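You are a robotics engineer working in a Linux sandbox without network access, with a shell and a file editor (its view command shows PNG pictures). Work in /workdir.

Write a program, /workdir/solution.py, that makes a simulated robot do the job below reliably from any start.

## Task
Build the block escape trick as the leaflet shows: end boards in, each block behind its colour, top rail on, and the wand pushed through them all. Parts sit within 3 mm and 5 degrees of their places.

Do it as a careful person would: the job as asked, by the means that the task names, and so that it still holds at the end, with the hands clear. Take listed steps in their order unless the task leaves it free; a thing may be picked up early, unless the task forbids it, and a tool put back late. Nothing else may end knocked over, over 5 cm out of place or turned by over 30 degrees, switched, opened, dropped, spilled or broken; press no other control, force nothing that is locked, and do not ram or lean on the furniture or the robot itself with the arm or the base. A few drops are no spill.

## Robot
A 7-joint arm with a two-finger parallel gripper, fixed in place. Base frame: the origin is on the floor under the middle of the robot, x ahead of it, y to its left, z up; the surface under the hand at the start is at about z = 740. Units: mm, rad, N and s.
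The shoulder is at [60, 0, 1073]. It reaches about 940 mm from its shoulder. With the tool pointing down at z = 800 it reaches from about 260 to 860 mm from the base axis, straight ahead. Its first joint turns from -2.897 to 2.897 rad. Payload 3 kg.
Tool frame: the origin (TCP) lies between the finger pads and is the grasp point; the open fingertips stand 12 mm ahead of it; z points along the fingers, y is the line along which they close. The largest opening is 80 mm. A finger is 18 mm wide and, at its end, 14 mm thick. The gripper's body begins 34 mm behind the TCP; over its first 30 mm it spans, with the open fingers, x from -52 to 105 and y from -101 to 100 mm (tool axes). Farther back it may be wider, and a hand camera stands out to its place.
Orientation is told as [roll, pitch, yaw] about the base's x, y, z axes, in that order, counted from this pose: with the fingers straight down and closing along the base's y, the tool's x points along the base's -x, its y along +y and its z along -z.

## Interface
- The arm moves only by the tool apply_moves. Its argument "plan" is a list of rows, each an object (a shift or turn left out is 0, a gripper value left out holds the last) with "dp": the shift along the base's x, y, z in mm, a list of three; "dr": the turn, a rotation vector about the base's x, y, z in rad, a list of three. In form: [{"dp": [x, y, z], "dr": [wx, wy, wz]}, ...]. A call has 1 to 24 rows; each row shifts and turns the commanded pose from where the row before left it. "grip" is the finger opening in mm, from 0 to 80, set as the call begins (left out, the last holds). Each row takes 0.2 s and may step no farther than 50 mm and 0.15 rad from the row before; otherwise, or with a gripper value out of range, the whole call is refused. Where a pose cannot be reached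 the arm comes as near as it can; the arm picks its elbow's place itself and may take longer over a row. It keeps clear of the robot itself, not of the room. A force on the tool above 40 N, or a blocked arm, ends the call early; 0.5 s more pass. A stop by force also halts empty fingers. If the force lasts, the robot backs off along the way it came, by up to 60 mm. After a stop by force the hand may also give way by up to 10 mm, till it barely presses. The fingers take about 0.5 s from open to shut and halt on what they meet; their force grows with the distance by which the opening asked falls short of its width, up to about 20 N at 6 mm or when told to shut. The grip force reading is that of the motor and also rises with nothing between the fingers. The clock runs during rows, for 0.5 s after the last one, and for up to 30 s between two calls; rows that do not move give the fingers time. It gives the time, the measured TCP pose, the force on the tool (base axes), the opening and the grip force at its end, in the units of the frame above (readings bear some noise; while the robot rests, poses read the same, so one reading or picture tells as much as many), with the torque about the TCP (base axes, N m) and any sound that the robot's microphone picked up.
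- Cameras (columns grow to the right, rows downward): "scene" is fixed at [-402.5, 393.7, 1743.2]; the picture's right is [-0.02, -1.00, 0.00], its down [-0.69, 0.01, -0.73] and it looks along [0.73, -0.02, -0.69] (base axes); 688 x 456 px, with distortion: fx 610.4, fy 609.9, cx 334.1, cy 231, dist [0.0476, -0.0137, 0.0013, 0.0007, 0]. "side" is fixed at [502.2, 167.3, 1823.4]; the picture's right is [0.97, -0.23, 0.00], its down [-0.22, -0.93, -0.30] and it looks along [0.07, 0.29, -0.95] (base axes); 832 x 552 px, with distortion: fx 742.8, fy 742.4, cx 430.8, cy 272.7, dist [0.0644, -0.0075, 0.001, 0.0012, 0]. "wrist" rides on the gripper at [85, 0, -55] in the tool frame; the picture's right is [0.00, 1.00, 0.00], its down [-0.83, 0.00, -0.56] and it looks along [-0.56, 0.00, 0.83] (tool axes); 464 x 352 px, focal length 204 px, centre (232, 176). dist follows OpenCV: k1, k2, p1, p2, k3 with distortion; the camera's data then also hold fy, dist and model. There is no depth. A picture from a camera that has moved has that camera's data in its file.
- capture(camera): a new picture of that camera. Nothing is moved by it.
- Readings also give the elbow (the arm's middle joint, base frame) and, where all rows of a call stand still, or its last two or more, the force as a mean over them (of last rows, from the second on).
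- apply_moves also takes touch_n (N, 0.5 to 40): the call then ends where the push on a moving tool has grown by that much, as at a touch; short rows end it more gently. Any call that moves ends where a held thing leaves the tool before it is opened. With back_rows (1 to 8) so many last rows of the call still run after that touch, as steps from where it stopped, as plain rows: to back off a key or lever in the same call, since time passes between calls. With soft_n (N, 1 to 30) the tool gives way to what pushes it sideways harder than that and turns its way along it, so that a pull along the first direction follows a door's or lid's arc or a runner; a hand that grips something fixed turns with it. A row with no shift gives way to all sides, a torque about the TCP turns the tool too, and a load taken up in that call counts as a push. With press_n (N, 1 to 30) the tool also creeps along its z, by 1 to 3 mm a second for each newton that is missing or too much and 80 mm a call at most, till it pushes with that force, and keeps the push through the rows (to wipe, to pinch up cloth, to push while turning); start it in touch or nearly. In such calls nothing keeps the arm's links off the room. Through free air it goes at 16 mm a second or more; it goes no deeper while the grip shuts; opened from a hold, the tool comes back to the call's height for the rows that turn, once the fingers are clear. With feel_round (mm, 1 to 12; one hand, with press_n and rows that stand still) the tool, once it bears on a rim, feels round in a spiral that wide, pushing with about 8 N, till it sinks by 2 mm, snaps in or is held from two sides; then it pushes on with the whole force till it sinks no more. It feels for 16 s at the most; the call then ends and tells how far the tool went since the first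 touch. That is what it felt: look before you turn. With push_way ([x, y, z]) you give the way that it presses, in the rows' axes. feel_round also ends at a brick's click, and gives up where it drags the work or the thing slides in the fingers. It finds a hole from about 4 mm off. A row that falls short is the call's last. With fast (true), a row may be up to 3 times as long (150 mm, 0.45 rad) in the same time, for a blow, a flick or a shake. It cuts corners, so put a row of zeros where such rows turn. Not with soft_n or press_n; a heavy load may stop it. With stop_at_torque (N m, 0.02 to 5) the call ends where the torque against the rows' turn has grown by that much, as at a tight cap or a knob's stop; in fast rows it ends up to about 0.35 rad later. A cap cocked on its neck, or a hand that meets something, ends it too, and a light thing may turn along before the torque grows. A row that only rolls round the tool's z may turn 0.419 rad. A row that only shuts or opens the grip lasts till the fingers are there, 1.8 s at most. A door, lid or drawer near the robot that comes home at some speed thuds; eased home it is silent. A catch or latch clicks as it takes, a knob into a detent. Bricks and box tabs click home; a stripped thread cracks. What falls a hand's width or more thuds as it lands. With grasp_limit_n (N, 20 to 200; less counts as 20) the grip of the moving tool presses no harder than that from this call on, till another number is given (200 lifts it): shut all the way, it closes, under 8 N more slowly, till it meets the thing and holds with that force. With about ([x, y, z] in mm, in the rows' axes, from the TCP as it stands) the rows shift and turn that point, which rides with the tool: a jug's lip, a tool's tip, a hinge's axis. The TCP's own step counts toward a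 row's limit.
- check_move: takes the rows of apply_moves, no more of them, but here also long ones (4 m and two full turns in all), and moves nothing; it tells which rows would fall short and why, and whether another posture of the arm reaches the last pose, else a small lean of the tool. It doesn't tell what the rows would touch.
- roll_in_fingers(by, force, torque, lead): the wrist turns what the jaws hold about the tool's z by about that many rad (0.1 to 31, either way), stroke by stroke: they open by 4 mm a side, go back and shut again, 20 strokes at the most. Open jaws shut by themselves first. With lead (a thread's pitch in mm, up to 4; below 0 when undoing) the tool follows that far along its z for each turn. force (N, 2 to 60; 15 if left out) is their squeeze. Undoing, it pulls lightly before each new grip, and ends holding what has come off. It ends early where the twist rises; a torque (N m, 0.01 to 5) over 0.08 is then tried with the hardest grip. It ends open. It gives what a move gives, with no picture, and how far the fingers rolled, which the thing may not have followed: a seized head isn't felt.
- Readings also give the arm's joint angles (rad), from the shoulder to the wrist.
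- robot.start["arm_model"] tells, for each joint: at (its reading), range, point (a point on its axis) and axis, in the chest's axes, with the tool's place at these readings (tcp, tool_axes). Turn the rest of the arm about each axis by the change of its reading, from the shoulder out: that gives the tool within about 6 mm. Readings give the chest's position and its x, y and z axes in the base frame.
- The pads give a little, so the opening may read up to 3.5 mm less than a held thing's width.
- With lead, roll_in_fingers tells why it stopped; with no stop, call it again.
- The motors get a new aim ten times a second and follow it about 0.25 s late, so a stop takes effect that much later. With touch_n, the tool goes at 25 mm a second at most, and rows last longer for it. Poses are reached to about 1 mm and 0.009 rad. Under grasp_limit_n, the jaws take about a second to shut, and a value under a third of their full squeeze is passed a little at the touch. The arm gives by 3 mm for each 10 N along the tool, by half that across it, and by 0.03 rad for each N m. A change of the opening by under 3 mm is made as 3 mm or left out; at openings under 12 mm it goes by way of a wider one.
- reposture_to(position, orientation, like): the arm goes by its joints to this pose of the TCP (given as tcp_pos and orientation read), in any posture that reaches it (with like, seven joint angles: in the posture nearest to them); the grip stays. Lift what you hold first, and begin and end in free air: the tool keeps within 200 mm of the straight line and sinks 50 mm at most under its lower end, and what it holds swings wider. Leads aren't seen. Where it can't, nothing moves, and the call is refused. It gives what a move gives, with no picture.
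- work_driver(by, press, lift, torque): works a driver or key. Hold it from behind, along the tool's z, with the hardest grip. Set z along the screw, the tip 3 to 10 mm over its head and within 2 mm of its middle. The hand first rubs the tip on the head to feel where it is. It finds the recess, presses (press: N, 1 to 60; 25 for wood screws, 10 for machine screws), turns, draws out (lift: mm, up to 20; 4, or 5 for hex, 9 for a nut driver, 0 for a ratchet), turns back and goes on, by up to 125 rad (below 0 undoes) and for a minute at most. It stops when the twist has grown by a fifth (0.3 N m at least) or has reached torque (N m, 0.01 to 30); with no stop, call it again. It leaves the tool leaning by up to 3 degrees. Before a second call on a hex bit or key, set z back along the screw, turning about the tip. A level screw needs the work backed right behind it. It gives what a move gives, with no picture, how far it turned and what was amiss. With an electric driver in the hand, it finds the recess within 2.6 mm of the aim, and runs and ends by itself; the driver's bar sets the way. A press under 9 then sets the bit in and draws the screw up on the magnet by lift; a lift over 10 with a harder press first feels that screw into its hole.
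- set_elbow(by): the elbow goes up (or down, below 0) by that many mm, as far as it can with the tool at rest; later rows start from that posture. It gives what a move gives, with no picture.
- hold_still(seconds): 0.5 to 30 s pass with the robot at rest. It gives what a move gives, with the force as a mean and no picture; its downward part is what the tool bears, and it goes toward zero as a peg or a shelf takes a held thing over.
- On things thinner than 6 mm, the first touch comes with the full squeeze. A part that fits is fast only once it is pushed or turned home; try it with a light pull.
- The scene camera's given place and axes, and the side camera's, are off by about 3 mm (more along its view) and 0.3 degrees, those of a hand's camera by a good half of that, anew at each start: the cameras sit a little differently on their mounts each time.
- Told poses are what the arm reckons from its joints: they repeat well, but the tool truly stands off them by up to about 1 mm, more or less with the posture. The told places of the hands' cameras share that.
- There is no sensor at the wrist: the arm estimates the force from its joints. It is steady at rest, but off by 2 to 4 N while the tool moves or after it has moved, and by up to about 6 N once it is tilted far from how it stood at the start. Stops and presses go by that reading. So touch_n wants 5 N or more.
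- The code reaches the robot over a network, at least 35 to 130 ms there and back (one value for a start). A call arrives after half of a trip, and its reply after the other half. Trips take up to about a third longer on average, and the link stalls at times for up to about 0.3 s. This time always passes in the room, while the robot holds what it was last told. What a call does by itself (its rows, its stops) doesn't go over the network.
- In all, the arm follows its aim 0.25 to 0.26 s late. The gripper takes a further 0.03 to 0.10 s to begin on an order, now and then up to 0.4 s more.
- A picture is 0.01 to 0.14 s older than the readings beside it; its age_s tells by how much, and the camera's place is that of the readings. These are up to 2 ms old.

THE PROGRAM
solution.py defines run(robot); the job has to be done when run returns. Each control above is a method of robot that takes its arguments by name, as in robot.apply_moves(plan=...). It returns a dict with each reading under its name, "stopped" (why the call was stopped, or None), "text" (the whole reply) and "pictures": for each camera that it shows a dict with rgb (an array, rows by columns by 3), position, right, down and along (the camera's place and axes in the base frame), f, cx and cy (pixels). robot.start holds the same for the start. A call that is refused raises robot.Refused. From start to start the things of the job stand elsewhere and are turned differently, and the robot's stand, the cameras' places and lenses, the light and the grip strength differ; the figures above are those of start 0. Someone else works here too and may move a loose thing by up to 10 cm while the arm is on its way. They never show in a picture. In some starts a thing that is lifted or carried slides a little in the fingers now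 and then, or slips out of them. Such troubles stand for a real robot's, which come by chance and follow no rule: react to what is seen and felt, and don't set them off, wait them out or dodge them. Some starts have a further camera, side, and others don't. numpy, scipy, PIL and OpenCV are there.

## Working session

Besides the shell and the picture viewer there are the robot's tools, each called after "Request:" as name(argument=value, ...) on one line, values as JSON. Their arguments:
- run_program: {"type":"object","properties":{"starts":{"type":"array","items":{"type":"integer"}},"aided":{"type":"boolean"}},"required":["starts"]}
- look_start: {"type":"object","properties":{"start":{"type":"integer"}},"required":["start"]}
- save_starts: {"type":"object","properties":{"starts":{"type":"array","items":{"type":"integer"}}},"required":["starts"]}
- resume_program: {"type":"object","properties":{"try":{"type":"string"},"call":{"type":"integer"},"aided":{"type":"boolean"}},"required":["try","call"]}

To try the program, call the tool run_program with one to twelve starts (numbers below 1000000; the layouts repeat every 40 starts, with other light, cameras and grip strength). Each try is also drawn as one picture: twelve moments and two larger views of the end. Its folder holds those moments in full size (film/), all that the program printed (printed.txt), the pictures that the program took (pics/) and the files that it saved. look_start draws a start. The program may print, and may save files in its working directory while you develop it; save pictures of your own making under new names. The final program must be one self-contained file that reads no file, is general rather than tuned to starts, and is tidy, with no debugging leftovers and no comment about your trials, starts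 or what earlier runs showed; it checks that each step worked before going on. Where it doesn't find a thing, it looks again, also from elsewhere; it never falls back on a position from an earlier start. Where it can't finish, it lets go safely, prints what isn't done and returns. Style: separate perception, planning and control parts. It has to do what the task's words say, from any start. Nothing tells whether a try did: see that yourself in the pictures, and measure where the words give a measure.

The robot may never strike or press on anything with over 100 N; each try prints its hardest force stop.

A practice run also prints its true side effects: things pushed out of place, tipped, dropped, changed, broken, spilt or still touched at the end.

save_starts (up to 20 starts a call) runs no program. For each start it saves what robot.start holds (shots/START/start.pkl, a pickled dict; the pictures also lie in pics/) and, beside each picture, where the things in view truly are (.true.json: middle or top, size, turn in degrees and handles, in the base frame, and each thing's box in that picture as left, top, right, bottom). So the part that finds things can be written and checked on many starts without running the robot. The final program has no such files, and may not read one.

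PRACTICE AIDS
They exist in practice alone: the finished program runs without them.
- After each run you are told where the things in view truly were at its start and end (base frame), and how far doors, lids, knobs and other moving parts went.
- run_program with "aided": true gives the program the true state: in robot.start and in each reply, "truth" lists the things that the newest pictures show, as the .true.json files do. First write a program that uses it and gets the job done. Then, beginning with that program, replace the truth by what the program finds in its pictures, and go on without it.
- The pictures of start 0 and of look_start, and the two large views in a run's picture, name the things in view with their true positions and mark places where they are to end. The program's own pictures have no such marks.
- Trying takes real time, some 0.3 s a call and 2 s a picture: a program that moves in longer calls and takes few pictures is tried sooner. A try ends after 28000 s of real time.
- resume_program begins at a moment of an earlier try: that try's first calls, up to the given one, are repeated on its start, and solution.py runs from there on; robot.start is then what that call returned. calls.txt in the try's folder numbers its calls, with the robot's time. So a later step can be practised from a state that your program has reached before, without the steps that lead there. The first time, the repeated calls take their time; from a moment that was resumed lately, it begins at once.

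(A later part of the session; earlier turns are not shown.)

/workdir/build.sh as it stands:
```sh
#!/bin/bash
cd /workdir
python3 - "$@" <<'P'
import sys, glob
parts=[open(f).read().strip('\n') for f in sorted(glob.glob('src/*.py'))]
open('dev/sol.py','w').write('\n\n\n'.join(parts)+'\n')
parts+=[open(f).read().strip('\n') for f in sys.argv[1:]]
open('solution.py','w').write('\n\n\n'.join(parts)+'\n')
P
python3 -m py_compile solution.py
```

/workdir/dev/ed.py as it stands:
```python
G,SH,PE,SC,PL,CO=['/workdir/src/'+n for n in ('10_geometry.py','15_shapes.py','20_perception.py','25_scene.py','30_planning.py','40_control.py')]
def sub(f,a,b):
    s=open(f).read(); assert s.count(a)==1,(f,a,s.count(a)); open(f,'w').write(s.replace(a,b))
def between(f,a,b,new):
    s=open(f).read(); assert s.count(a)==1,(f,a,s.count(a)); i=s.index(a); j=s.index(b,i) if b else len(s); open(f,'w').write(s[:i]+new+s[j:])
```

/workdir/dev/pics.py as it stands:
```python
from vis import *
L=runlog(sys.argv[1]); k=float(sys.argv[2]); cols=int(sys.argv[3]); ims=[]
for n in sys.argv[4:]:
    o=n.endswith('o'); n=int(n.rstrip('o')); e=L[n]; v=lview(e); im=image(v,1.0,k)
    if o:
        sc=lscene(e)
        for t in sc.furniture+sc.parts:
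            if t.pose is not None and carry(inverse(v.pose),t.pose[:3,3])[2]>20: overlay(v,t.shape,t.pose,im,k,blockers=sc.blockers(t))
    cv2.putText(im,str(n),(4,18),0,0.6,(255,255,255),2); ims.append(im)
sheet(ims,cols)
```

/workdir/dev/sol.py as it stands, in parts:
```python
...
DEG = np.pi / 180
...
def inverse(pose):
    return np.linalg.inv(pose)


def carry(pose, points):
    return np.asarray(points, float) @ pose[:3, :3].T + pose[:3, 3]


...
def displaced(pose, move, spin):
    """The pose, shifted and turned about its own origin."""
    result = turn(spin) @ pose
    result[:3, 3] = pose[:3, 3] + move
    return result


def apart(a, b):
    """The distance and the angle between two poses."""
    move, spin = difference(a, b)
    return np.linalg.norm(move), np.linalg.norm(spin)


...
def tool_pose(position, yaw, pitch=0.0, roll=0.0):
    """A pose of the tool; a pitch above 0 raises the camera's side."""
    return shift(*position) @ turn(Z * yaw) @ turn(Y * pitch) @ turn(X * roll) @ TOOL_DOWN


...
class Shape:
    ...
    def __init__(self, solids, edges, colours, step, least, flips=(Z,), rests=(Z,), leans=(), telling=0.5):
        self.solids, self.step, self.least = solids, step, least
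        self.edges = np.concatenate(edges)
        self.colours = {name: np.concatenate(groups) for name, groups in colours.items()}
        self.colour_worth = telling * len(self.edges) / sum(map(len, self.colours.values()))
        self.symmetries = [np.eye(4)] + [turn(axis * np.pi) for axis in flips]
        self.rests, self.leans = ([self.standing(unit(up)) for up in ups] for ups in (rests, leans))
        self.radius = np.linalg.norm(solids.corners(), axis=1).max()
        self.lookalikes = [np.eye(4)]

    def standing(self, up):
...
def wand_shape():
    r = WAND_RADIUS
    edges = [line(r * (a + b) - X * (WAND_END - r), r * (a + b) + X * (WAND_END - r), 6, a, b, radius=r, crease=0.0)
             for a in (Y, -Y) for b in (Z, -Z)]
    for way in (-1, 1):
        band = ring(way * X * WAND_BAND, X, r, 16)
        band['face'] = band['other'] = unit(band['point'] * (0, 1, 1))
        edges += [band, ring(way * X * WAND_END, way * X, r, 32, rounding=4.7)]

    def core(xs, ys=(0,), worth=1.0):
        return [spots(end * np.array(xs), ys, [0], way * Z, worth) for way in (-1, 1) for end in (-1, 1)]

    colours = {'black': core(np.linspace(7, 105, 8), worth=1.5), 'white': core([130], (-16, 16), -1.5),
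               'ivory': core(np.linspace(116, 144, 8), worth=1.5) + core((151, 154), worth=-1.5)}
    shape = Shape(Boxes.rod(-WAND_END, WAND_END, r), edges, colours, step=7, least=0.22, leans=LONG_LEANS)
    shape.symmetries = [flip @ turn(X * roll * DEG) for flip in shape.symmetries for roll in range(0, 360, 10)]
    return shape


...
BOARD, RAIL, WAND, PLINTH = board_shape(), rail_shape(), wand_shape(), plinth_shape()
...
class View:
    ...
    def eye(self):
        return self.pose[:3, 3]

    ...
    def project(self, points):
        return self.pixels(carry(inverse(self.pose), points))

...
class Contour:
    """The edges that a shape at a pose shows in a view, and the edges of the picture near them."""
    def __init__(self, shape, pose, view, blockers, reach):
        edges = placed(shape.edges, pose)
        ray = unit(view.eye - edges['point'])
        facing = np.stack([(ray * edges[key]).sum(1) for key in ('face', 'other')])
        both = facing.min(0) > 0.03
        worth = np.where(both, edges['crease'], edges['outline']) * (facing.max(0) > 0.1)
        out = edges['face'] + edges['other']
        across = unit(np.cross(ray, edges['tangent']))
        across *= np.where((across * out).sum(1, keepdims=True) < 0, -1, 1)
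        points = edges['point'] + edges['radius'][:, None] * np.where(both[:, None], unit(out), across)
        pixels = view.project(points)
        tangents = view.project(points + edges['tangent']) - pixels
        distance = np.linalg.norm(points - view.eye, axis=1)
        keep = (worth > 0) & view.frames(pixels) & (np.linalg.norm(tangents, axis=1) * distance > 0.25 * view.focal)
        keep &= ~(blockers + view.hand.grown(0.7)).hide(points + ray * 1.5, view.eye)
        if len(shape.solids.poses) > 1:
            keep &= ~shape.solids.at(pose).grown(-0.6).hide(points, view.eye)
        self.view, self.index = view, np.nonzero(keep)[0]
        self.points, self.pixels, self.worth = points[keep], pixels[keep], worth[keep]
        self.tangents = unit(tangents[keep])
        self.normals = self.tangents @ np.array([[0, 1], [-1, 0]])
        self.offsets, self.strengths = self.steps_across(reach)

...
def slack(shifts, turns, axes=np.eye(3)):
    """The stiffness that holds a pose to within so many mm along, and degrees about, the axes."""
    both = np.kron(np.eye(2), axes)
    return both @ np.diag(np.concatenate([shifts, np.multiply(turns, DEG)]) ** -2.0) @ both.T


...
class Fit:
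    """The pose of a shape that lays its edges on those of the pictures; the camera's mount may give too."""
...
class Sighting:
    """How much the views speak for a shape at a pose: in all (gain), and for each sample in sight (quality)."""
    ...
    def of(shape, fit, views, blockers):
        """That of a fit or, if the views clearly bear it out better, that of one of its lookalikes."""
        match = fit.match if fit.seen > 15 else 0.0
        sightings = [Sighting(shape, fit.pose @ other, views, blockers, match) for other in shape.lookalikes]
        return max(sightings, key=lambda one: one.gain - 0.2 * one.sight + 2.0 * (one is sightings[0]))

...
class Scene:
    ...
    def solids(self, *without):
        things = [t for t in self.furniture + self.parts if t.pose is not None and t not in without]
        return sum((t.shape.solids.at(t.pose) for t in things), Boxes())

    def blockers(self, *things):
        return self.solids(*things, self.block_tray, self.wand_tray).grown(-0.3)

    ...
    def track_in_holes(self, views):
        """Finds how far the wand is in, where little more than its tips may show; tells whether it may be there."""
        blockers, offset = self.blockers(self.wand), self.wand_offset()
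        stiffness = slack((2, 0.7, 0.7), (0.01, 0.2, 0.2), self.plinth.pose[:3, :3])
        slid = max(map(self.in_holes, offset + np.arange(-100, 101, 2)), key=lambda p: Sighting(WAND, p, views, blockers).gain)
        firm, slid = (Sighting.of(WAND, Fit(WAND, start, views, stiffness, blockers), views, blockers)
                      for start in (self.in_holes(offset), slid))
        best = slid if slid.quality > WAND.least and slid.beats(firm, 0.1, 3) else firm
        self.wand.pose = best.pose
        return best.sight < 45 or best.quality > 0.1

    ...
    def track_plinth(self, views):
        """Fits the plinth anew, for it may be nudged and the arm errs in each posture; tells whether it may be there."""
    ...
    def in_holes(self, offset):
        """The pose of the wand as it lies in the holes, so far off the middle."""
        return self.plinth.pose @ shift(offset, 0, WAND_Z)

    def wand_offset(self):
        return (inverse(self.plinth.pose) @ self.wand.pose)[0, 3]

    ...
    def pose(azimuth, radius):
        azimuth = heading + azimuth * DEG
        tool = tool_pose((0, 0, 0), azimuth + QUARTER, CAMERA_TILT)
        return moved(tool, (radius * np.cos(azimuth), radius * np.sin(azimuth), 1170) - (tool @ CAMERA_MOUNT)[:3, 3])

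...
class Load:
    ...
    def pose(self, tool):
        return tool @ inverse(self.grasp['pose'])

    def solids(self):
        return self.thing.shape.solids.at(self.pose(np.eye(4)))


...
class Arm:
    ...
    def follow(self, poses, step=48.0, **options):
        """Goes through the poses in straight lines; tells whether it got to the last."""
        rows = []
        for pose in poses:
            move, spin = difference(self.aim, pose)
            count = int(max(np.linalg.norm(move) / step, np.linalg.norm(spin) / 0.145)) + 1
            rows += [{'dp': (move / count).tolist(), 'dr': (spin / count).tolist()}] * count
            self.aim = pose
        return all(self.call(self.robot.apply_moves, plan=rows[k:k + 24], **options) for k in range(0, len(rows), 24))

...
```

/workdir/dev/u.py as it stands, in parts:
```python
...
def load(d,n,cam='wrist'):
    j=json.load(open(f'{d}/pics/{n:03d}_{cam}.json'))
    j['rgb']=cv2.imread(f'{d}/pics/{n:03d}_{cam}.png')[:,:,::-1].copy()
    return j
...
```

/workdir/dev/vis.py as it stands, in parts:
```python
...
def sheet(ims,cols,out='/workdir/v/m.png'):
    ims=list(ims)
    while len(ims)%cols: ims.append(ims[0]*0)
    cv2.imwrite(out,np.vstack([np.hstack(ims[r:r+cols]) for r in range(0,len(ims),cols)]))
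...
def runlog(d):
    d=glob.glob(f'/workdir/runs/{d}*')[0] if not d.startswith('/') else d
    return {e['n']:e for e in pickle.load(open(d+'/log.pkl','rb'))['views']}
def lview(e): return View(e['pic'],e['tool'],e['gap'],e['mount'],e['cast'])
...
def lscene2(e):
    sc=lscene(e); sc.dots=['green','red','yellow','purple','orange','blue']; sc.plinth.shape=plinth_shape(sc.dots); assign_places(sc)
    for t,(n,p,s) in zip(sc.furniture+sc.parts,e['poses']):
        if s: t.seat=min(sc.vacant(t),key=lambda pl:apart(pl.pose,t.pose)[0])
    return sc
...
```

View /workdir/v/m.png

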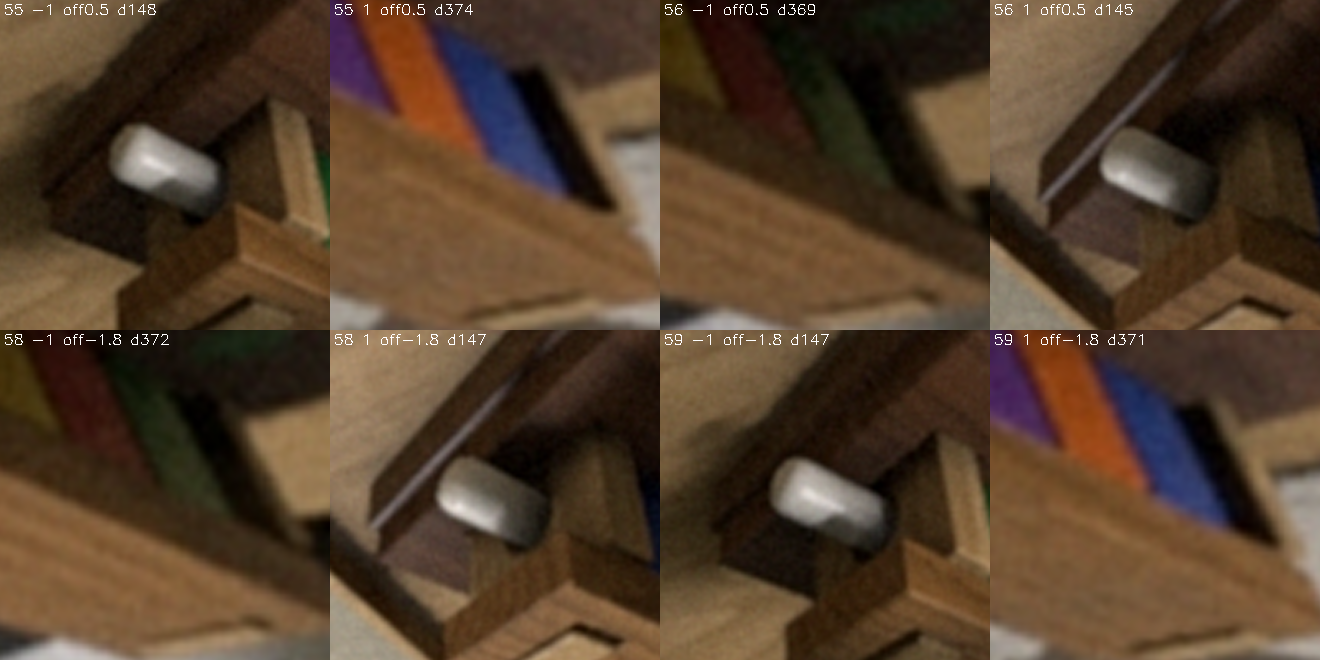

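```bash
cd /workdir/dev && cat > t40.py <<'E'
from vis import *
ims=[]
for d in sorted(glob.glob('/workdir/runs/017_*'))+sorted(glob.glob('/workdir/runs/015_*')):
    L=runlog(d); N=max(L)
    for n in (N-1,N):
        e=L[n]
        if not e['poses'][-1][2]: continue
        sc=lscene2(e); v=lview(e)
        tw=[t for t in e['truth'] if t['name']=='black wand']; tp=[t for t in e['truth'] if t['name']=='weighted plinth']
        if not tw: continue
        off=carry(inverse(sc.plinth.pose),tw[0]['centre'])[0]; way=np.sign(carry(inverse(sc.plinth.pose),v.eye)[0])
        bl=sc.blockers(sc.wand); st=slack((2,0.7,0.7),(0.01,0.2,0.2),sc.plinth.pose[:3,:3])
        r=[]
        for s in (-4,-2,0,2,4):
            f=Fit(WAND,sc.in_holes(off+s*way),[v],st,bl); r.append(way*((inverse(sc.plinth.pose)@f.pose)[0,3]-off))
        print(d[-12:],n,way,np.array(r),round(f.seen),round(f.match,2), tw[0]['size'])
        if '017' in d and len(ims)<12:
            P=sc.in_holes(off); c=carry(P,(way*138,0,0)); m=v.project(c); k=330/50
            M=np.array([[k,0,165-k*m[0]],[0,k,165-k*m[1]]]); im=cv2.warpAffine(np.clip(v.light**(1/2.2)*255*1.2,0,255).astype(np.uint8)[:,:,::-1].copy(),M,(330,330),flags=cv2.INTER_CUBIC)
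            for p in Contour(WAND,P,v,bl,2).pixels: cv2.circle(im,tuple(np.round((M@[*p,1])*16).astype(int).tolist()),20,(0,255,255),-1,cv2.LINE_AA,4)
            ims.append(im)
sheet(ims,4)
E
python3 t40.py
```

```text
017_start108 64 1.0 [-3.36  0.4   0.55  2.74  2.99] 14 0.78 [294.0, 12.0, 12.0]
017_start108 65 -1.0 [-2.98 -2.79  0.75  0.9   1.04] 14 0.83 [294.0, 12.0, 12.0]
/017_start81 49 -1.0 [-2.76  0.36  0.49  0.64  0.78] 13 0.96 [294.0, 12.0, 12.0]
/017_start81 50 1.0 [-5.95  0.29  0.42  3.41  3.86] 14 0.81 [294.0, 12.0, 12.0]
/017_start82 52 -1.0 [-1.05 -0.91 -0.77 -0.62  3.58] 17 0.69 [294.0, 12.0, 12.0]
/017_start82 53 1.0 [-3.35  1.15  1.29  1.42  1.56] 13 0.9 [294.0, 12.0, 12.0]
/017_start83 47 -1.0 [-3.92 -2.14 -0.15  1.31  3.2 ] 8 0.69 [294.0, 12.0, 12.0]
/017_start83 48 1.0 [-6.   -0.27 -0.18 -0.1   7.85] 19 0.61 [294.0, 12.0, 12.0]
/017_start84 47 1.0 [-4.59  0.7   0.82  0.95  1.07] 15 0.95 [294.0, 12.0, 12.0]
/017_start84 48 -1.0 [-4.67 -4.49  0.81  0.94  1.07] 14 0.91 [294.0, 12.0, 12.0]
/017_start86 52 -1.0 [-0.99 -0.86 -0.72 -0.59  3.69] 17 0.59 [294.0, 12.0, 12.0]
/017_start86 53 1.0 [-3.88 -3.78  1.38  1.45  1.52] 18 0.95 [294.0, 12.0, 12.0]
/017_start87 49 -1.0 [0.47 0.62 0.76 0.92 1.06] 14 0.92 [294.0, 12.0, 12.0]
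/017_start87 50 1.0 [-6.29 -0.26 -0.12  0.02  2.39] 14 0.77 [294.0, 12.0, 12.0]
015_start106 73 -1.0 [-4.69  0.34  0.43  0.51  5.61] 20 0.71 [294.0, 12.0, 12.0]
015_start106 74 1.0 [-3.13 -2.96  0.87  1.01  1.15] 14 0.93 [294.0, 12.0, 12.0]
015_start115 48 1.0 [-2.22 -2.16 -0.    2.    4.  ] 5 0.7 [294.0, 12.0, 12.0]
015_start115 49 -1.0 [-0.86 -0.73 -0.59 -0.46  4.15] 17 0.63 [294.0, 12.0, 12.0]
/015_start80 64 -1.0 [-3.3   0.19  0.35  0.5   3.73] 14 0.74 [294.0, 12.0, 12.0]
/015_start80 65 1.0 [-4.86 -1.46 -1.39 -1.31  5.39] 20 0.62 [294.0, 12.0, 12.0]
/015_start89 57 1.0 [-3.85  0.94  1.08  1.23  1.37] 13 0.92 [294.0, 12.0, 12.0]
/015_start89 58 -1.0 [-5.86 -0.04  0.08  0.21  0.33] 14 0.9 [294.0, 12.0, 12.0]
/015_start91 62 -1.0 [-5.29  0.51  0.63  0.76  0.88] 14 0.96 [294.0, 12.0, 12.0]
/015_start91 63 1.0 [-2.85 -2.64  0.2   0.36  0.51] 13 0.92 [294.0, 12.0, 12.0]
```

View /workdir/v/m.png

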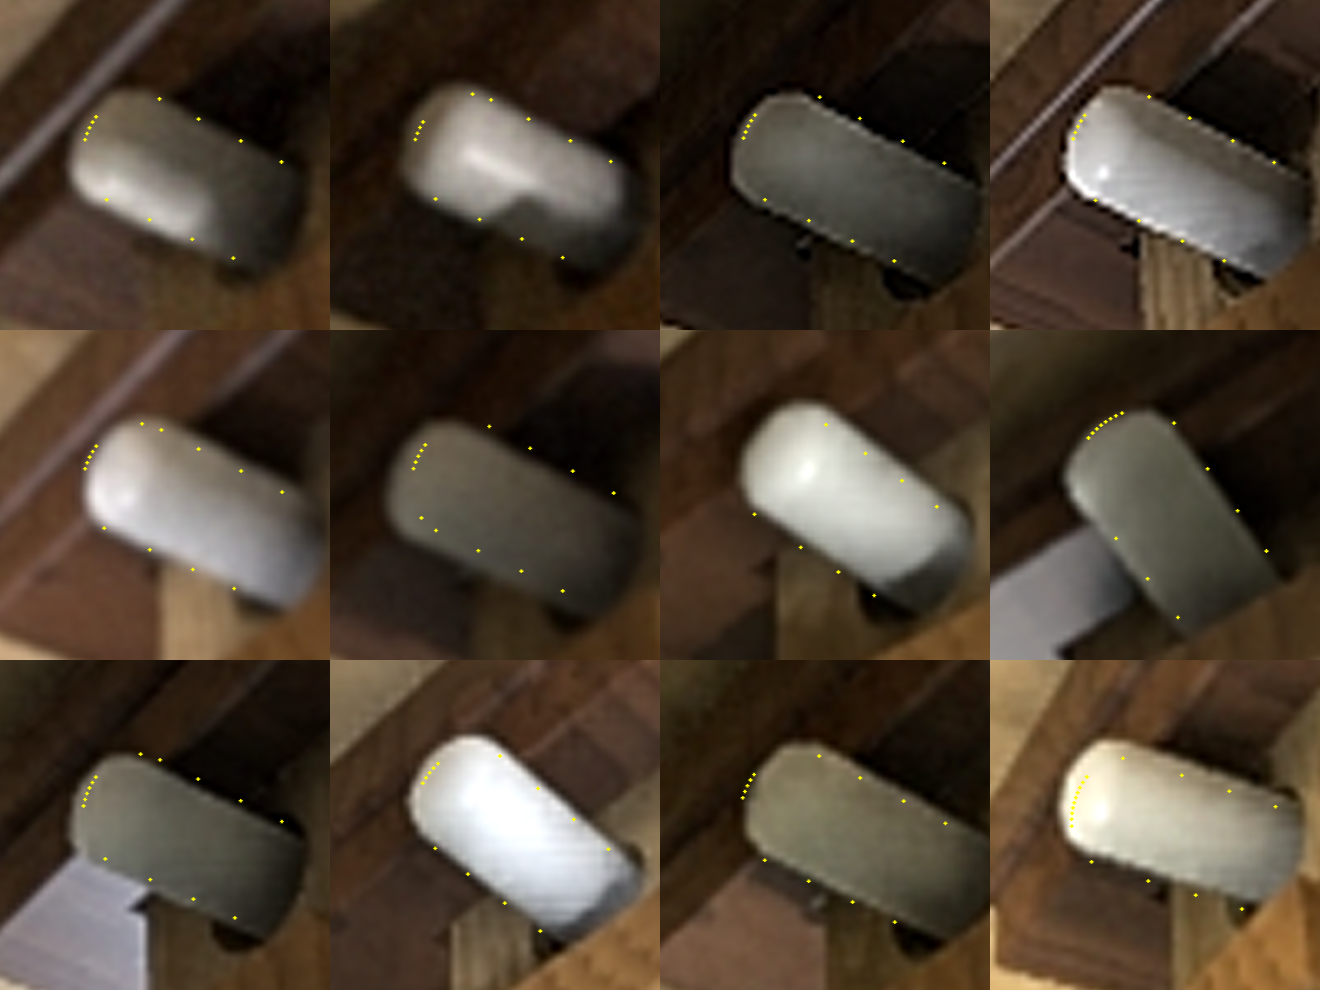

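```bash
cd /workdir/dev && cat > e50.py <<'E'
from ed import *
sub(SH,"        self.lookalikes = [np.eye(4)]\n","        self.lookalikes, self.convex = [np.eye(4)], len(solids.poses) == 1\n")
sub(SH,"for roll in range(0, 360, 10)]\n","for roll in range(0, 360, 10)]\n    shape.convex = True\n")
sub(PE,"        if len(shape.solids.poses) > 1:\n","        if not shape.convex:\n")
E
python3 e50.py && cd .. && ./build.sh dev/hook.py && cd dev && python3 t40.py | cut -c1-70
```

```text
017_start108 64 1.0 [0.44 0.54 0.64 0.74 0.84] 23 0.9 [294.0, 12.0, 12
017_start108 65 -1.0 [-2.55 -2.43 -2.29  0.87  0.97] 23 0.72 [294.0, 1
/017_start81 49 -1.0 [-2.84  0.51  0.61  0.71  0.81] 23 0.96 [294.0, 1
/017_start81 50 1.0 [-5.5   0.41  0.52  0.62  4.02] 25 0.75 [294.0, 12
/017_start82 52 -1.0 [-0.93 -0.83 -0.73 -0.63  3.52] 25 0.61 [294.0, 1
/017_start82 53 1.0 [-3.64  1.34  1.44  1.55  1.65] 23 0.9 [294.0, 12.
/017_start83 47 -1.0 [-3.56 -0.01  0.14  0.29  0.43] 22 0.91 [294.0, 1
/017_start83 48 1.0 [-5.99 -0.18 -0.11 -0.04  0.03] 22 0.92 [294.0, 12
/017_start84 47 1.0 [0.67 0.77 0.87 0.97 1.06] 23 0.94 [294.0, 12.0, 1
/017_start84 48 -1.0 [-4.7  -2.35  0.88  0.98  1.07] 23 0.94 [294.0, 1
/017_start86 52 -1.0 [-0.79 -0.69 -0.6  -0.5   3.86] 25 0.46 [294.0, 1
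/017_start86 53 1.0 [-3.92 -3.8   1.4   1.46  1.52] 22 0.96 [294.0, 12
/017_start87 49 -1.0 [0.68 0.79 0.9  1.   1.1 ] 23 0.92 [294.0, 12.0, 
/017_start87 50 1.0 [-0.21 -0.11 -0.01  0.09  0.19] 23 0.94 [294.0, 12
015_start106 73 -1.0 [0.31 0.38 0.44 0.51 5.63] 25 0.62 [294.0, 12.0, 
015_start106 74 1.0 [-3.18 -3.06  0.91  1.01  1.11] 23 0.93 [294.0, 12
015_start115 48 1.0 [1.16 1.19 1.23 1.27 1.31] 18 0.91 [294.0, 12.0, 1
015_start115 49 -1.0 [-0.74 -0.64 -0.54 -0.44  4.09] 25 0.48 [294.0, 1
/015_start80 64 -1.0 [0.2  0.32 0.43 0.54 4.89] 23 0.66 [294.0, 12.0, 
/015_start80 65 1.0 [-1.41 -1.34 -1.25 -1.18  5.4 ] 24 0.6 [294.0, 12.
/015_start89 57 1.0 [-7.25  1.14  1.24  1.34  1.44] 23 0.91 [294.0, 12
/015_start89 58 -1.0 [-5.8   0.01  0.1   0.19  0.28] 23 0.92 [294.0, 1
/015_start91 62 -1.0 [-5.3   0.6   0.69  0.79  0.87] 23 0.95 [294.0, 1
/015_start91 63 1.0 [-5.21  0.31  0.42  0.53  0.64] 23 0.88 [294.0, 12
```

View /workdir/v/m.png

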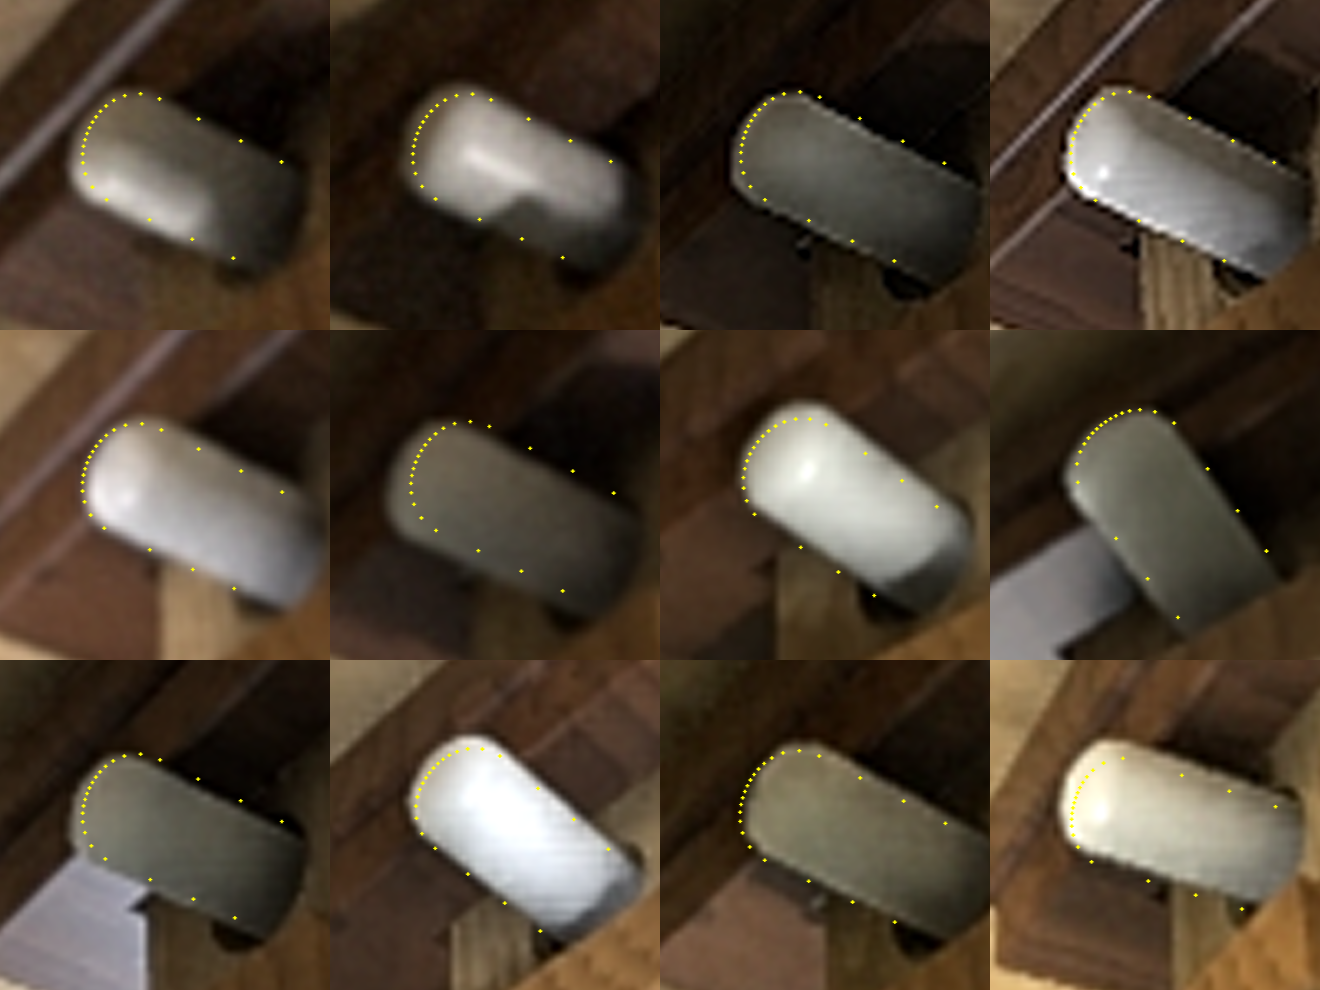

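```bash
cd /workdir/dev && cat > e51.py <<'E'
from ed import *
sub(SH,"rounding=4.7","rounding=3.7")
between(SC,"        firm, slid = (Sighting.of(WAND","        best = slid if",'''        *near, slid = (Sighting.of(WAND, Fit(WAND, start, views, stiffness, blockers), views, blockers)
                       for start in [*map(self.in_holes, offset + np.array([0, -3, 3])), slid])
        firm = max(near, key=lambda one: one.merit + 0.03 * (one is near[0]))
''')
E
python3 e51.py && cd .. && ./build.sh dev/hook.py && cd dev && cat > t41.py <<'E'
from vis import *
for d in sorted(glob.glob('/workdir/runs/017_*'))+sorted(glob.glob('/workdir/runs/015_*')):
    L=runlog(d); N=max(L)
    for n in ([56,59,62,65] if d.endswith('017_start108') else [N]):
        e=L[n]
        if not e['poses'][-1][2]: continue
        sc=lscene2(e); vs=[lview(L[n-1]),lview(e)]
        tw=[t for t in e['truth'] if t['name']=='black wand']
        if not tw: continue
        sc.track_plinth(vs)
        off=carry(inverse(sc.plinth.pose),tw[0]['centre'])[0]; r=[]
        for s in (-8,-5,-3,-1.5,0,1.5,3,5,8):
            sc.wand.pose=sc.in_holes(off+s); ok=sc.track_in_holes(vs); r.append(sc.wand_offset()-off if ok else np.nan)
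        print(d[-12:],n,np.array(r).round(1))
E
python3 t41.py
```

```text
017_start108 56 [ 2.9 -0.3 -0.4 -0.3 -0.4 -0.3  3.   3.1  3.1]
017_start108 59 [3.6 0.4 0.4 0.4 0.5 0.4 0.4 3.7 3.8]
017_start108 62 [0.1 0.1 0.  0.1 0.1 0.1 0.1 0.2 0.1]
017_start108 65 [ 2.6 -0.  -0.1 -0.  -0.1 -0.   2.7  3.3  3.5]
/017_start81 50 [0.1 0.  0.  0.1 0.1 0.1 0.2 0.1 0.1]
/017_start82 53 [0.8 0.8 0.8 0.8 0.8 0.9 0.9 1.  1. ]
/017_start83 48 [-0.2 -0.3 -0.3 -0.2 -0.2 -0.2 -0.2 -0.2 -0.2]
/017_start84 48 [-0.2 -0.2 -0.2 -0.2 -0.2 -0.1 -0.1 -0.1 -0.2]
/017_start86 53 [1.2 1.1 1.1 1.1 1.1 1.2 1.2 1.2 1.2]
/017_start87 50 [-0.6 -0.6 -0.5 -0.5 -0.5 -0.4 -0.4 -0.3 -0.3]
015_start106 74 [0.3 0.2 0.2 0.2 0.3 0.3 0.3 0.4 0.4]
015_start115 49 [0.9 0.9 0.9 0.9 0.9 0.9 0.9 1.  1. ]
/015_start80 65 [-0.8 -0.8 -0.9  0.3  0.3  0.3  0.3  0.3 -0.8]
/015_start89 58 [0.6 0.6 0.6 0.7 0.7 0.7 0.8 0.7 0.7]
/015_start91 63 [0.1 0.1 0.  0.1 0.1 0.1 0.2 0.2 0.1]
```

```bash
cd /workdir/dev && cat > e52.py <<'E'
from ed import *
between(SC,"        blockers, offset = self.blockers(self.wand), self.wand_offset()","        best = slid if",'''        blockers, offset = self.blockers(self.wand), self.wand_offset()
        stiffness = slack((2, 0.7, 0.7), (0.01, 0.2, 0.2), self.plinth.pose[:3, :3])

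        def fitted_near(middle):
            fits = (Fit(WAND, self.in_holes(middle + step), views, stiffness, blockers) for step in (0, -2, 2, -4, 4))
            return max((Sighting.of(WAND, fit, views, blockers) for fit in fits), key=lambda sighting: sighting.merit)

        likeliest = max(offset + np.arange(-100, 101, 2), key=lambda at: Sighting(WAND, self.in_holes(at), views, blockers).gain)
        firm, slid = fitted_near(offset), fitted_near(likeliest)
''')
E
python3 e52.py && cd .. && ./build.sh dev/hook.py && cd dev && python3 t41.py; cat t25.py | head -30
```

```text
017_start108 56 [-0.4 -0.4 -0.4 -0.3 -0.3 -0.4 -0.3  2.9  3. ]
017_start108 59 [0.4 0.4 0.5 0.5 0.4 0.4 0.5 0.5 3.8]
017_start108 62 [0.  0.1 0.1 0.1 0.2 0.1 0.1 0.1 0.2]
017_start108 65 [-0.1 -0.1 -0.1 -0.  -0.  -0.   3.4  3.4  3.5]
/017_start81 50 [0.  0.1 0.1 0.1 0.  0.1 0.1 0.1 0.2]
/017_start82 53 [0.8 0.8 0.8 0.8 0.8 0.8 0.8 0.9 0.9]
/017_start83 48 [-0.3 -0.2 -0.2 -0.2 -0.3 -0.3 -0.2 -0.2 -0.1]
/017_start84 48 [-0.3 -0.2 -0.2 -0.1 -0.1 -0.2 -0.1 -0.1 -0.1]
/017_start86 53 [1.1 1.1 1.2 1.2 1.1 1.1 1.2 1.2 1.2]
/017_start87 50 [-0.6 -0.5 -0.5 -0.5 -0.5 -0.5 -0.5 -0.4 -0.4]
015_start106 74 [0.2 0.2 0.2 0.2 0.2 0.2 0.2 0.3 0.3]
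015_start115 49 [0.9 0.9 0.9 0.9 0.9 1.  0.9 0.9 0.9]
/015_start80 65 [-2.1 -0.9  0.3  0.3  0.3  0.3  0.3  0.3  0.3]
/015_start89 58 [0.6 0.7 0.7 0.7 0.7 0.7 0.7 0.7 0.8]
/015_start91 63 [0.  0.1 0.1 0.1 0.1 0.1 0.1 0.1 0.2]
from vis import *
import time
err=[]
for d in sorted(glob.glob(f'/workdir/runs/{sys.argv[1]}*/log.pkl')):
    run=d.split('/')[-2]; L=runlog(run); out=''
    for n,e in L.items():
        if not e['poses'][-1][2] or e['load']: continue
        sc=lscene2(e); o=sc.wand_offset()
        v=lview(e); b=sc.blockers(sc.wand)
        if Sighting(WAND,sc.in_holes(o),[v],b).sight<15: continue
        T={t['name']:t for t in e['truth']}
        if 'black wand' not in T or 'weighted plinth' not in T: continue
        ax=sc.plinth.pose[:3,0]; to=(np.array(T['black wand']['centre'])-T['weighted plinth']['centre'])@ax
        sc.track_plinth([v]); r=[]; t0=time.time()
        for q in (0,-3,3,-8,8,30):
            sc.wand.pose=sc.in_holes(to+q); ok=sc.track_in_holes([v]); r.append(sc.wand_offset()-to if ok else np.nan)
            if q==0: s=Sighting(WAND,sc.wand.pose,[v],sc.blockers(sc.wand))
        eye=carry(inverse(sc.plinth.pose),v.eye)
        print(run[9:],n,'%.0f'%to,' '.join('%.1f'%x for x in r),'g%.0f/%.0f'%(s.gain,s.sight),'(%.0f %.0f)'%tuple(eye[:2]),flush=True)
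print((time.time()-t0)/6)
```

```bash
cd /workdir/dev && cat > calls.py <<'E'
from vis import *
d=glob.glob(f'/workdir/runs/{sys.argv[1]}*')[0]; C=pickle.load(open(d+'/log.pkl','rb'))['calls']
for n,name,k,r in C:
    if int(sys.argv[2])<=n<=int(sys.argv[3]):
        rows=k.get('plan',[]); print(n,name,len(rows),np.sum([x['dp'] for x in rows],0).round(1) if rows else '',{q:v for q,v in k.items() if q!='plan'},r['clock'],r['tcp_pos'],r['joint angles'],(r['stopped'] or '')[:40],'REACH' if 'out of reach' in r['text'] else '')
E
python3 calls.py 017_start87 194 204; python3 calls.py 017_start82 222 232; python3 -c "
import pickle; print(pickle.load(open('layouts.pkl','rb'))[0][1]['arm_model']['range'])"
```

```text
194 apply_moves 5 [11.  87.3 -0.9] {'grip': 26.0} 339.3 [593.2, 69.4, 858.9] [0.986, 0.476, -0.834, 2.241, 0.597, 0.651, -1.714]  
196 apply_moves 3 [  0.2   0.8 -40.3] {'grip': 26.0} 341.0 [593.0, 70.0, 819.2] [0.901, 0.559, -0.726, 2.222, 0.688, 0.59, -1.772]  
197 apply_moves 6 [  0.1   0.  -30. ] {'touch_n': 7.0} 342.8 [593.1, 69.4, 788.9] [0.836, 0.62, -0.648, 2.201, 0.747, 0.545, -1.822]  
198 apply_moves 5 [-0.1 -0.1 70. ] {} 344.3 [592.9, 69.9, 858.4] [0.97, 0.468, -0.815, 2.243, 0.581, 0.644, -1.71]  
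199 set_elbow 0  {'by': 400} 345.6 [593.2, 69.6, 858.7] [0.656, 0.363, -0.508, 2.262, 0.323, 0.578, -1.536]  REACH
200 apply_moves 3 [ 6.  10.6 -2.4] {'grip': 26.0} 347.0 [599.3, 80.3, 856.4] [0.792, 0.429, -0.604, 2.203, 0.126, 0.639, -1.309]  
202 apply_moves 3 [ -0.6  -6.7 -39.6] {'grip': 26.0} 348.7 [598.9, 74.8, 817.1] [0.733, 0.515, -0.543, 2.199, 0.176, 0.56, -1.347]  
203 apply_moves 6 [ -0.6  -5.1 -29.5] {'touch_n': 7.0} 350.5 [597.9, 68.6, 787.3] [0.684, 0.579, -0.496, 2.189, 0.208, 0.503, -1.372]  
204 apply_moves 3 [0. 0. 0.] {'grip': 0.0} 351.8 [597.9, 68.5, 787.3] [0.684, 0.579, -0.496, 2.189, 0.208, 0.503, -1.374]  
222 apply_moves 5 [-15.1 -93.3  -2.7] {'grip': 26.0} 401.2 [477.4, -388.9, 855.2] [0.056, 0.663, -0.895, 2.009, 0.817, 0.981, -2.723]  
224 apply_moves 3 [  0.9   6.9 -42.4] {'grip': 26.0} 403.1 [478.6, -382.1, 813.1] [0.012, 0.726, -0.815, 2.011, 0.885, 0.916, -2.751]  
225 apply_moves 7 [  1.    5.1 -29.5] {'touch_n': 7.0} 405.1 [479.3, -377.4, 783.1] [-0.007, 0.782, -0.773, 2.002, 0.942, 0.881, -2.782]  
226 apply_moves 5 [ -2.3 -12.   68.9] {} 406.8 [476.4, -388.6, 852.7] [0.052, 0.663, -0.888, 2.014, 0.819, 0.972, -2.717]  
227 set_elbow 0  {'by': 400} 408.6 [476.5, -389.1, 852.5] [-0.707, 0.436, -0.075, 2.061, 0.258, 0.764, -2.368]  REACH
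228 apply_moves 24 [-2.8 -3.3 12.5] {'grip': 26.0} 414.4 [474.2, -391.3, 864.9] [-0.227, 0.489, -0.572, 2.037, 0.475, 0.86, 0.396]  
229 apply_moves 4 [ -0.2  -0.3 -12.8] {'grip': 26.0} 415.8 [474.2, -391.5, 852.3] [-0.213, 0.524, -0.595, 2.039, 0.59, 0.852, 0.555]  
231 apply_moves 3 [  0.4   6.7 -36.7] {'grip': 26.0} 417.7 [474.0, -384.7, 815.3] [-0.236, 0.586, -0.548, 2.047, 0.654, 0.787, 0.529]  
232 apply_moves 7 [  1.1   5.2 -29.5] {'touch_n': 7.0} 419.8 [475.8, -380.6, 786.1] [-0.258, 0.646, -0.506, 2.035, 0.702, 0.744, 0.503]  
[[-2.86234, 2.86234], [-1.72788, 1.72788], [-2.86234, 2.86234], [0.10472, 3.03687], [-2.86234, 2.86234], [-0.57596, 3.12414], [-3.64774, 2.07694]]
```

```bash
cd /workdir/dev && cat > t42.py <<'E'
from vis import *
d=glob.glob(f'/workdir/runs/{sys.argv[1]}*')[0]; C=pickle.load(open(d+'/log.pkl','rb'))['calls']
aim=None
for n,name,k,r in C:
    rows=k.get('plan',[]); P=np.array(r['tcp_pos'])
    if aim is None: aim=P.copy(); continue
    if rows: aim=aim+np.sum([x['dp'] for x in rows],0)
    if int(sys.argv[2])<=n<=int(sys.argv[3]): print(n,len(rows),np.sum([x['dp'] for x in rows],0).round(1) if rows else '',{q:v for q,v in k.items() if q!='plan'},P,'err',P-aim,r['force'],(r['stopped'] or '')[:150])
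    if r['stopped'] or 'out of reach' in r['text'] or 'press_n' in k: aim=P.copy()
E
python3 t42.py 017_start87 186 197; python3 t42.py 017_start82 215 225
```

```text
186 2 [ 0.2 -0.  -0.3] {} [611.5 157.1 790. ] err [-0.39 -0.01  1.04] [-0.8, 0.4, 0.4] 
187 24 [ -8.4 -58.7  -0.1] {'touch_n': 7.0} [601.8  99.6 790. ] err [-1.65  1.21  1.15] [0.9, 1.0, 0.4] 
188 24 [ -8.4 -58.7  -0.1] {'touch_n': 7.0} [592.   42.  789.6] err [-3.02  2.33  0.86] [2.8, 0.7, 0.0] 
189 24 [ -8.4 -58.7  -0.1] {'touch_n': 7.0} [583.3 -15.9 790.5] err [-3.29  3.15  1.87] [4.3, 0.6, 1.2] 
190 1 [-0.4 -2.4 -0. ] {'touch_n': 7.0} [583.2 -17.7 790.8] err [-3.04  3.8   2.18] [3.2, 1.1, 1.5] 
191 3 [0. 0. 0.] {'grip': 21.0} [582.  -18.2 790.3] err [-4.24  3.3   1.68] [-0.2, 2.3, -1.0] 
192 4 [ 0.1  0.3 70. ] {} [582.2 -18.2 860.2] err [-4.13  3.04  1.58] [0.6, -1.0, -2.7] 
194 5 [11.  87.3 -0.9] {'grip': 26.0} [593.2  69.4 858.9] err [-4.1   3.3   1.19] [-0.4, 0.2, 1.0] 
196 3 [  0.2   0.8 -40.3] {'grip': 26.0} [593.   70.  819.2] err [-4.54  3.08  1.77] [1.0, 0.3, 1.1] 
197 6 [  0.1   0.  -30. ] {'touch_n': 7.0} [593.1  69.4 788.9] err [-4.5   2.45  1.47] [-0.3, -0.8, 1.7] 
215 4 [ 3.5 18.7  0. ] {'touch_n': 7.0} [ 456.6 -474.5  787.9] err [ 0.28  0.87 -0.02] [0.4, -1.0, -1.0] 
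216 24 [11.  58.8  0. ] {'touch_n': 7.0} [ 469.  -415.1  787.9] err [ 1.7   1.43 -0.04] [-1.3, -1.2, 0.7] 
217 24 [11.  58.8  0. ] {'touch_n': 7.0} [ 480.8 -355.7  788.1] err [2.52 1.98 0.13] [-1.0, -1.3, -1.2] 
218 24 [11.  58.8  0. ] {'touch_n': 7.0} [ 492.4 -295.   787.8] err [ 3.14  3.84 -0.19] [-0.1, -2.7, 0.4] 
219 3 [0. 0. 0.] {'grip': 21.0} [ 492.3 -295.   787.8] err [ 3.04  3.84 -0.19] [0.4, -2.6, 0.6] 
220 4 [-0.3 -0.5 70. ] {} [ 492.3 -295.7  858.4] err [3.29 3.65 0.41] [-0.2, -0.5, -0.8] 
222 5 [-15.1 -93.3  -2.7] {'grip': 26.0} [ 477.4 -388.9  855.2] err [ 3.48  3.77 -0.09] [-0.4, 0.2, -0.1] 
224 3 [  0.9   6.9 -42.4] {'grip': 26.0} [ 478.6 -382.1  813.1] err [3.8  3.71 0.25] [0.0, 0.2, 0.9] 
225 7 [  1.    5.1 -29.5] {'touch_n': 7.0} [ 479.3 -377.4  783.1] err [ 3.51  3.26 -0.21] [0.1, -0.5, 0.9] 
```

```bash
cd /workdir/dev && cat > t43.py <<'E'
from vis import *
for dp,dr in ((9,9),(2,4),(1,9),(1,4),(1,3),(1,2)):
    E=[]
    for d in sorted(glob.glob('/workdir/runs/017_*')):
        C=pickle.load(open(d+'/log.pkl','rb'))['calls']; aim=None
        for n,name,k,r in C:
            P=tool_pose(r['tcp_pos'],*r['orientation'][::-1])
            if aim is None: aim=P; continue
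            for x in k.get('plan',[]): aim=displaced(aim,np.round(x['dp'],dp),np.round(x.get('dr',[0,0,0]),dr))
            if r['stopped'] or 'out of reach' in r['text'] or 'press_n' in k: aim=P
            else: E.append(apart(aim,P))
    E=np.array(E)*(1,1/DEG); print(dp,dr,np.percentile(E,[50,90,99,100],axis=0).T.round(2).tolist())
E
python3 t43.py
```

```text
9 9 [[0.8, 1.93, 4.9, 5.77], [0.28, 0.46, 0.6, 0.76]]
2 4 [[0.79, 1.81, 4.9, 5.86], [0.27, 0.47, 0.61, 0.79]]
1 9 [[0.64, 1.06, 2.28, 3.45], [0.28, 0.46, 0.6, 0.76]]
1 4 [[0.64, 1.06, 2.28, 3.45], [0.27, 0.47, 0.61, 0.79]]
1 3 [[0.64, 1.06, 2.28, 3.45], [0.42, 0.85, 1.56, 1.97]]
1 2 [[0.64, 1.06, 2.28, 3.45], [2.2, 6.72, 20.56, 28.3]]
```

```bash
cd /workdir/dev && cat > e53.py <<'E'
from ed import *
sub(CO,'''        """Goes through the poses in straight lines; tells whether it got to the last."""''','''        """Goes through the poses in straight lines, in the robot's whole tenths of a mm; tells whether it got there."""''')
sub(CO,'''            rows += [{'dp': (move / count).tolist(), 'dr': (spin / count).tolist()}] * count
''','''            marks = np.linspace(self.aim[:3, 3], pose[:3, 3], count + 1).round(1)
            rows += [{'dp': dp.tolist(), 'dr': (spin / count).tolist()} for dp in np.diff(marks, axis=0).round(1)]
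''')
E
python3 e53.py && cd .. && ./build.sh dev/hook.py && cd dev && python3 pics.py 017_start86 1.5 2 36o 37o && cp ../v/m.png ../v/a.png && python3 pics.py 017_start108 1.5 2 38o 39o && python3 -c "
import cv2,numpy as np
cv2.imwrite('/workdir/v/m.png',np.vstack([cv2.imread('/workdir/v/a.png'),cv2.imread('/workdir/v/m.png')]))"; grep -A9 -m1 INSPECT ../runs/017_start86/hook.txt | sed 's/  */ /g' | cut -c1-130
```

```text
[285s c164 p39] INSPECT
[294s c168 p41] plinth True [-0.2 0.2 -0.2] [ 0. -0. -0.1] q0.59 err [-0.5 0.6 0.1] -0.3
[294s c168 p41] track yellow block True [-0.1 -0.5 -0.4] [-0. 0. 0.2] q119/0.60 err [-0.5 1.1 -0.3] 0.3 SEAT [-0.2 0.2 -0.3] [-0. 
[294s c168 p41] track red block True [ 0.1 0. -0.4] [-0. 0. 0.2] q123/0.61 err [-0.2 1. -0.4] 0.6 SEAT [-0.3 -0.3 -0.4] [-0. 0.1 -
[294s c168 p41] track green block True [ 0.4 -0.1 -0.2] [-0.1 0. 0.6] q106/0.45 err [-1. 0.7 -0.1] 0.5 SEAT [-0.3 -0.5 -0.1] [-0.1
[294s c168 p41] track blue block True [-0.1 0.6 0.6] [0. 0. 1.2] q109/0.44 err [-0.3 0.1 -0.1] -0.2 SEAT [-0.1 -0.2 -0.2] [0. 0.1 
[294s c168 p41] track orange block True [-0.1 0.3 -0.1] [0. 0. 1.7] q111/0.50 err [ 0. 0.5 -0.1] 0.8 SEAT [-0.4 -0.3 -0.2] [0. 0.1
[294s c168 p41] track purple block True [0.1 0.2 0.3] [ 0. 0.1 -0.5] q107/0.56 err [-0.3 0.8 -0.2] 0.1 SEAT [-0.2 0. -0.3] [ 0. 0.
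[294s c168 p41] track end board True [ 0.6 -0.1 0.3] [0. 0. 0.7] q45/0.30 err [-0.2 0.8 0.7] 0.0 SEAT [ 0.4 -0.1 0.6] [0. 0. 0.3]
[294s c168 p41] track end board True [-0.4 -0. 0.1] [ 0. 0.1 -0.2] q47/0.30 err [0. 0.1 0.2] 0.9 SEAT [ 0.1 -0.4 0.2] [0. 0.1 0.2]
```

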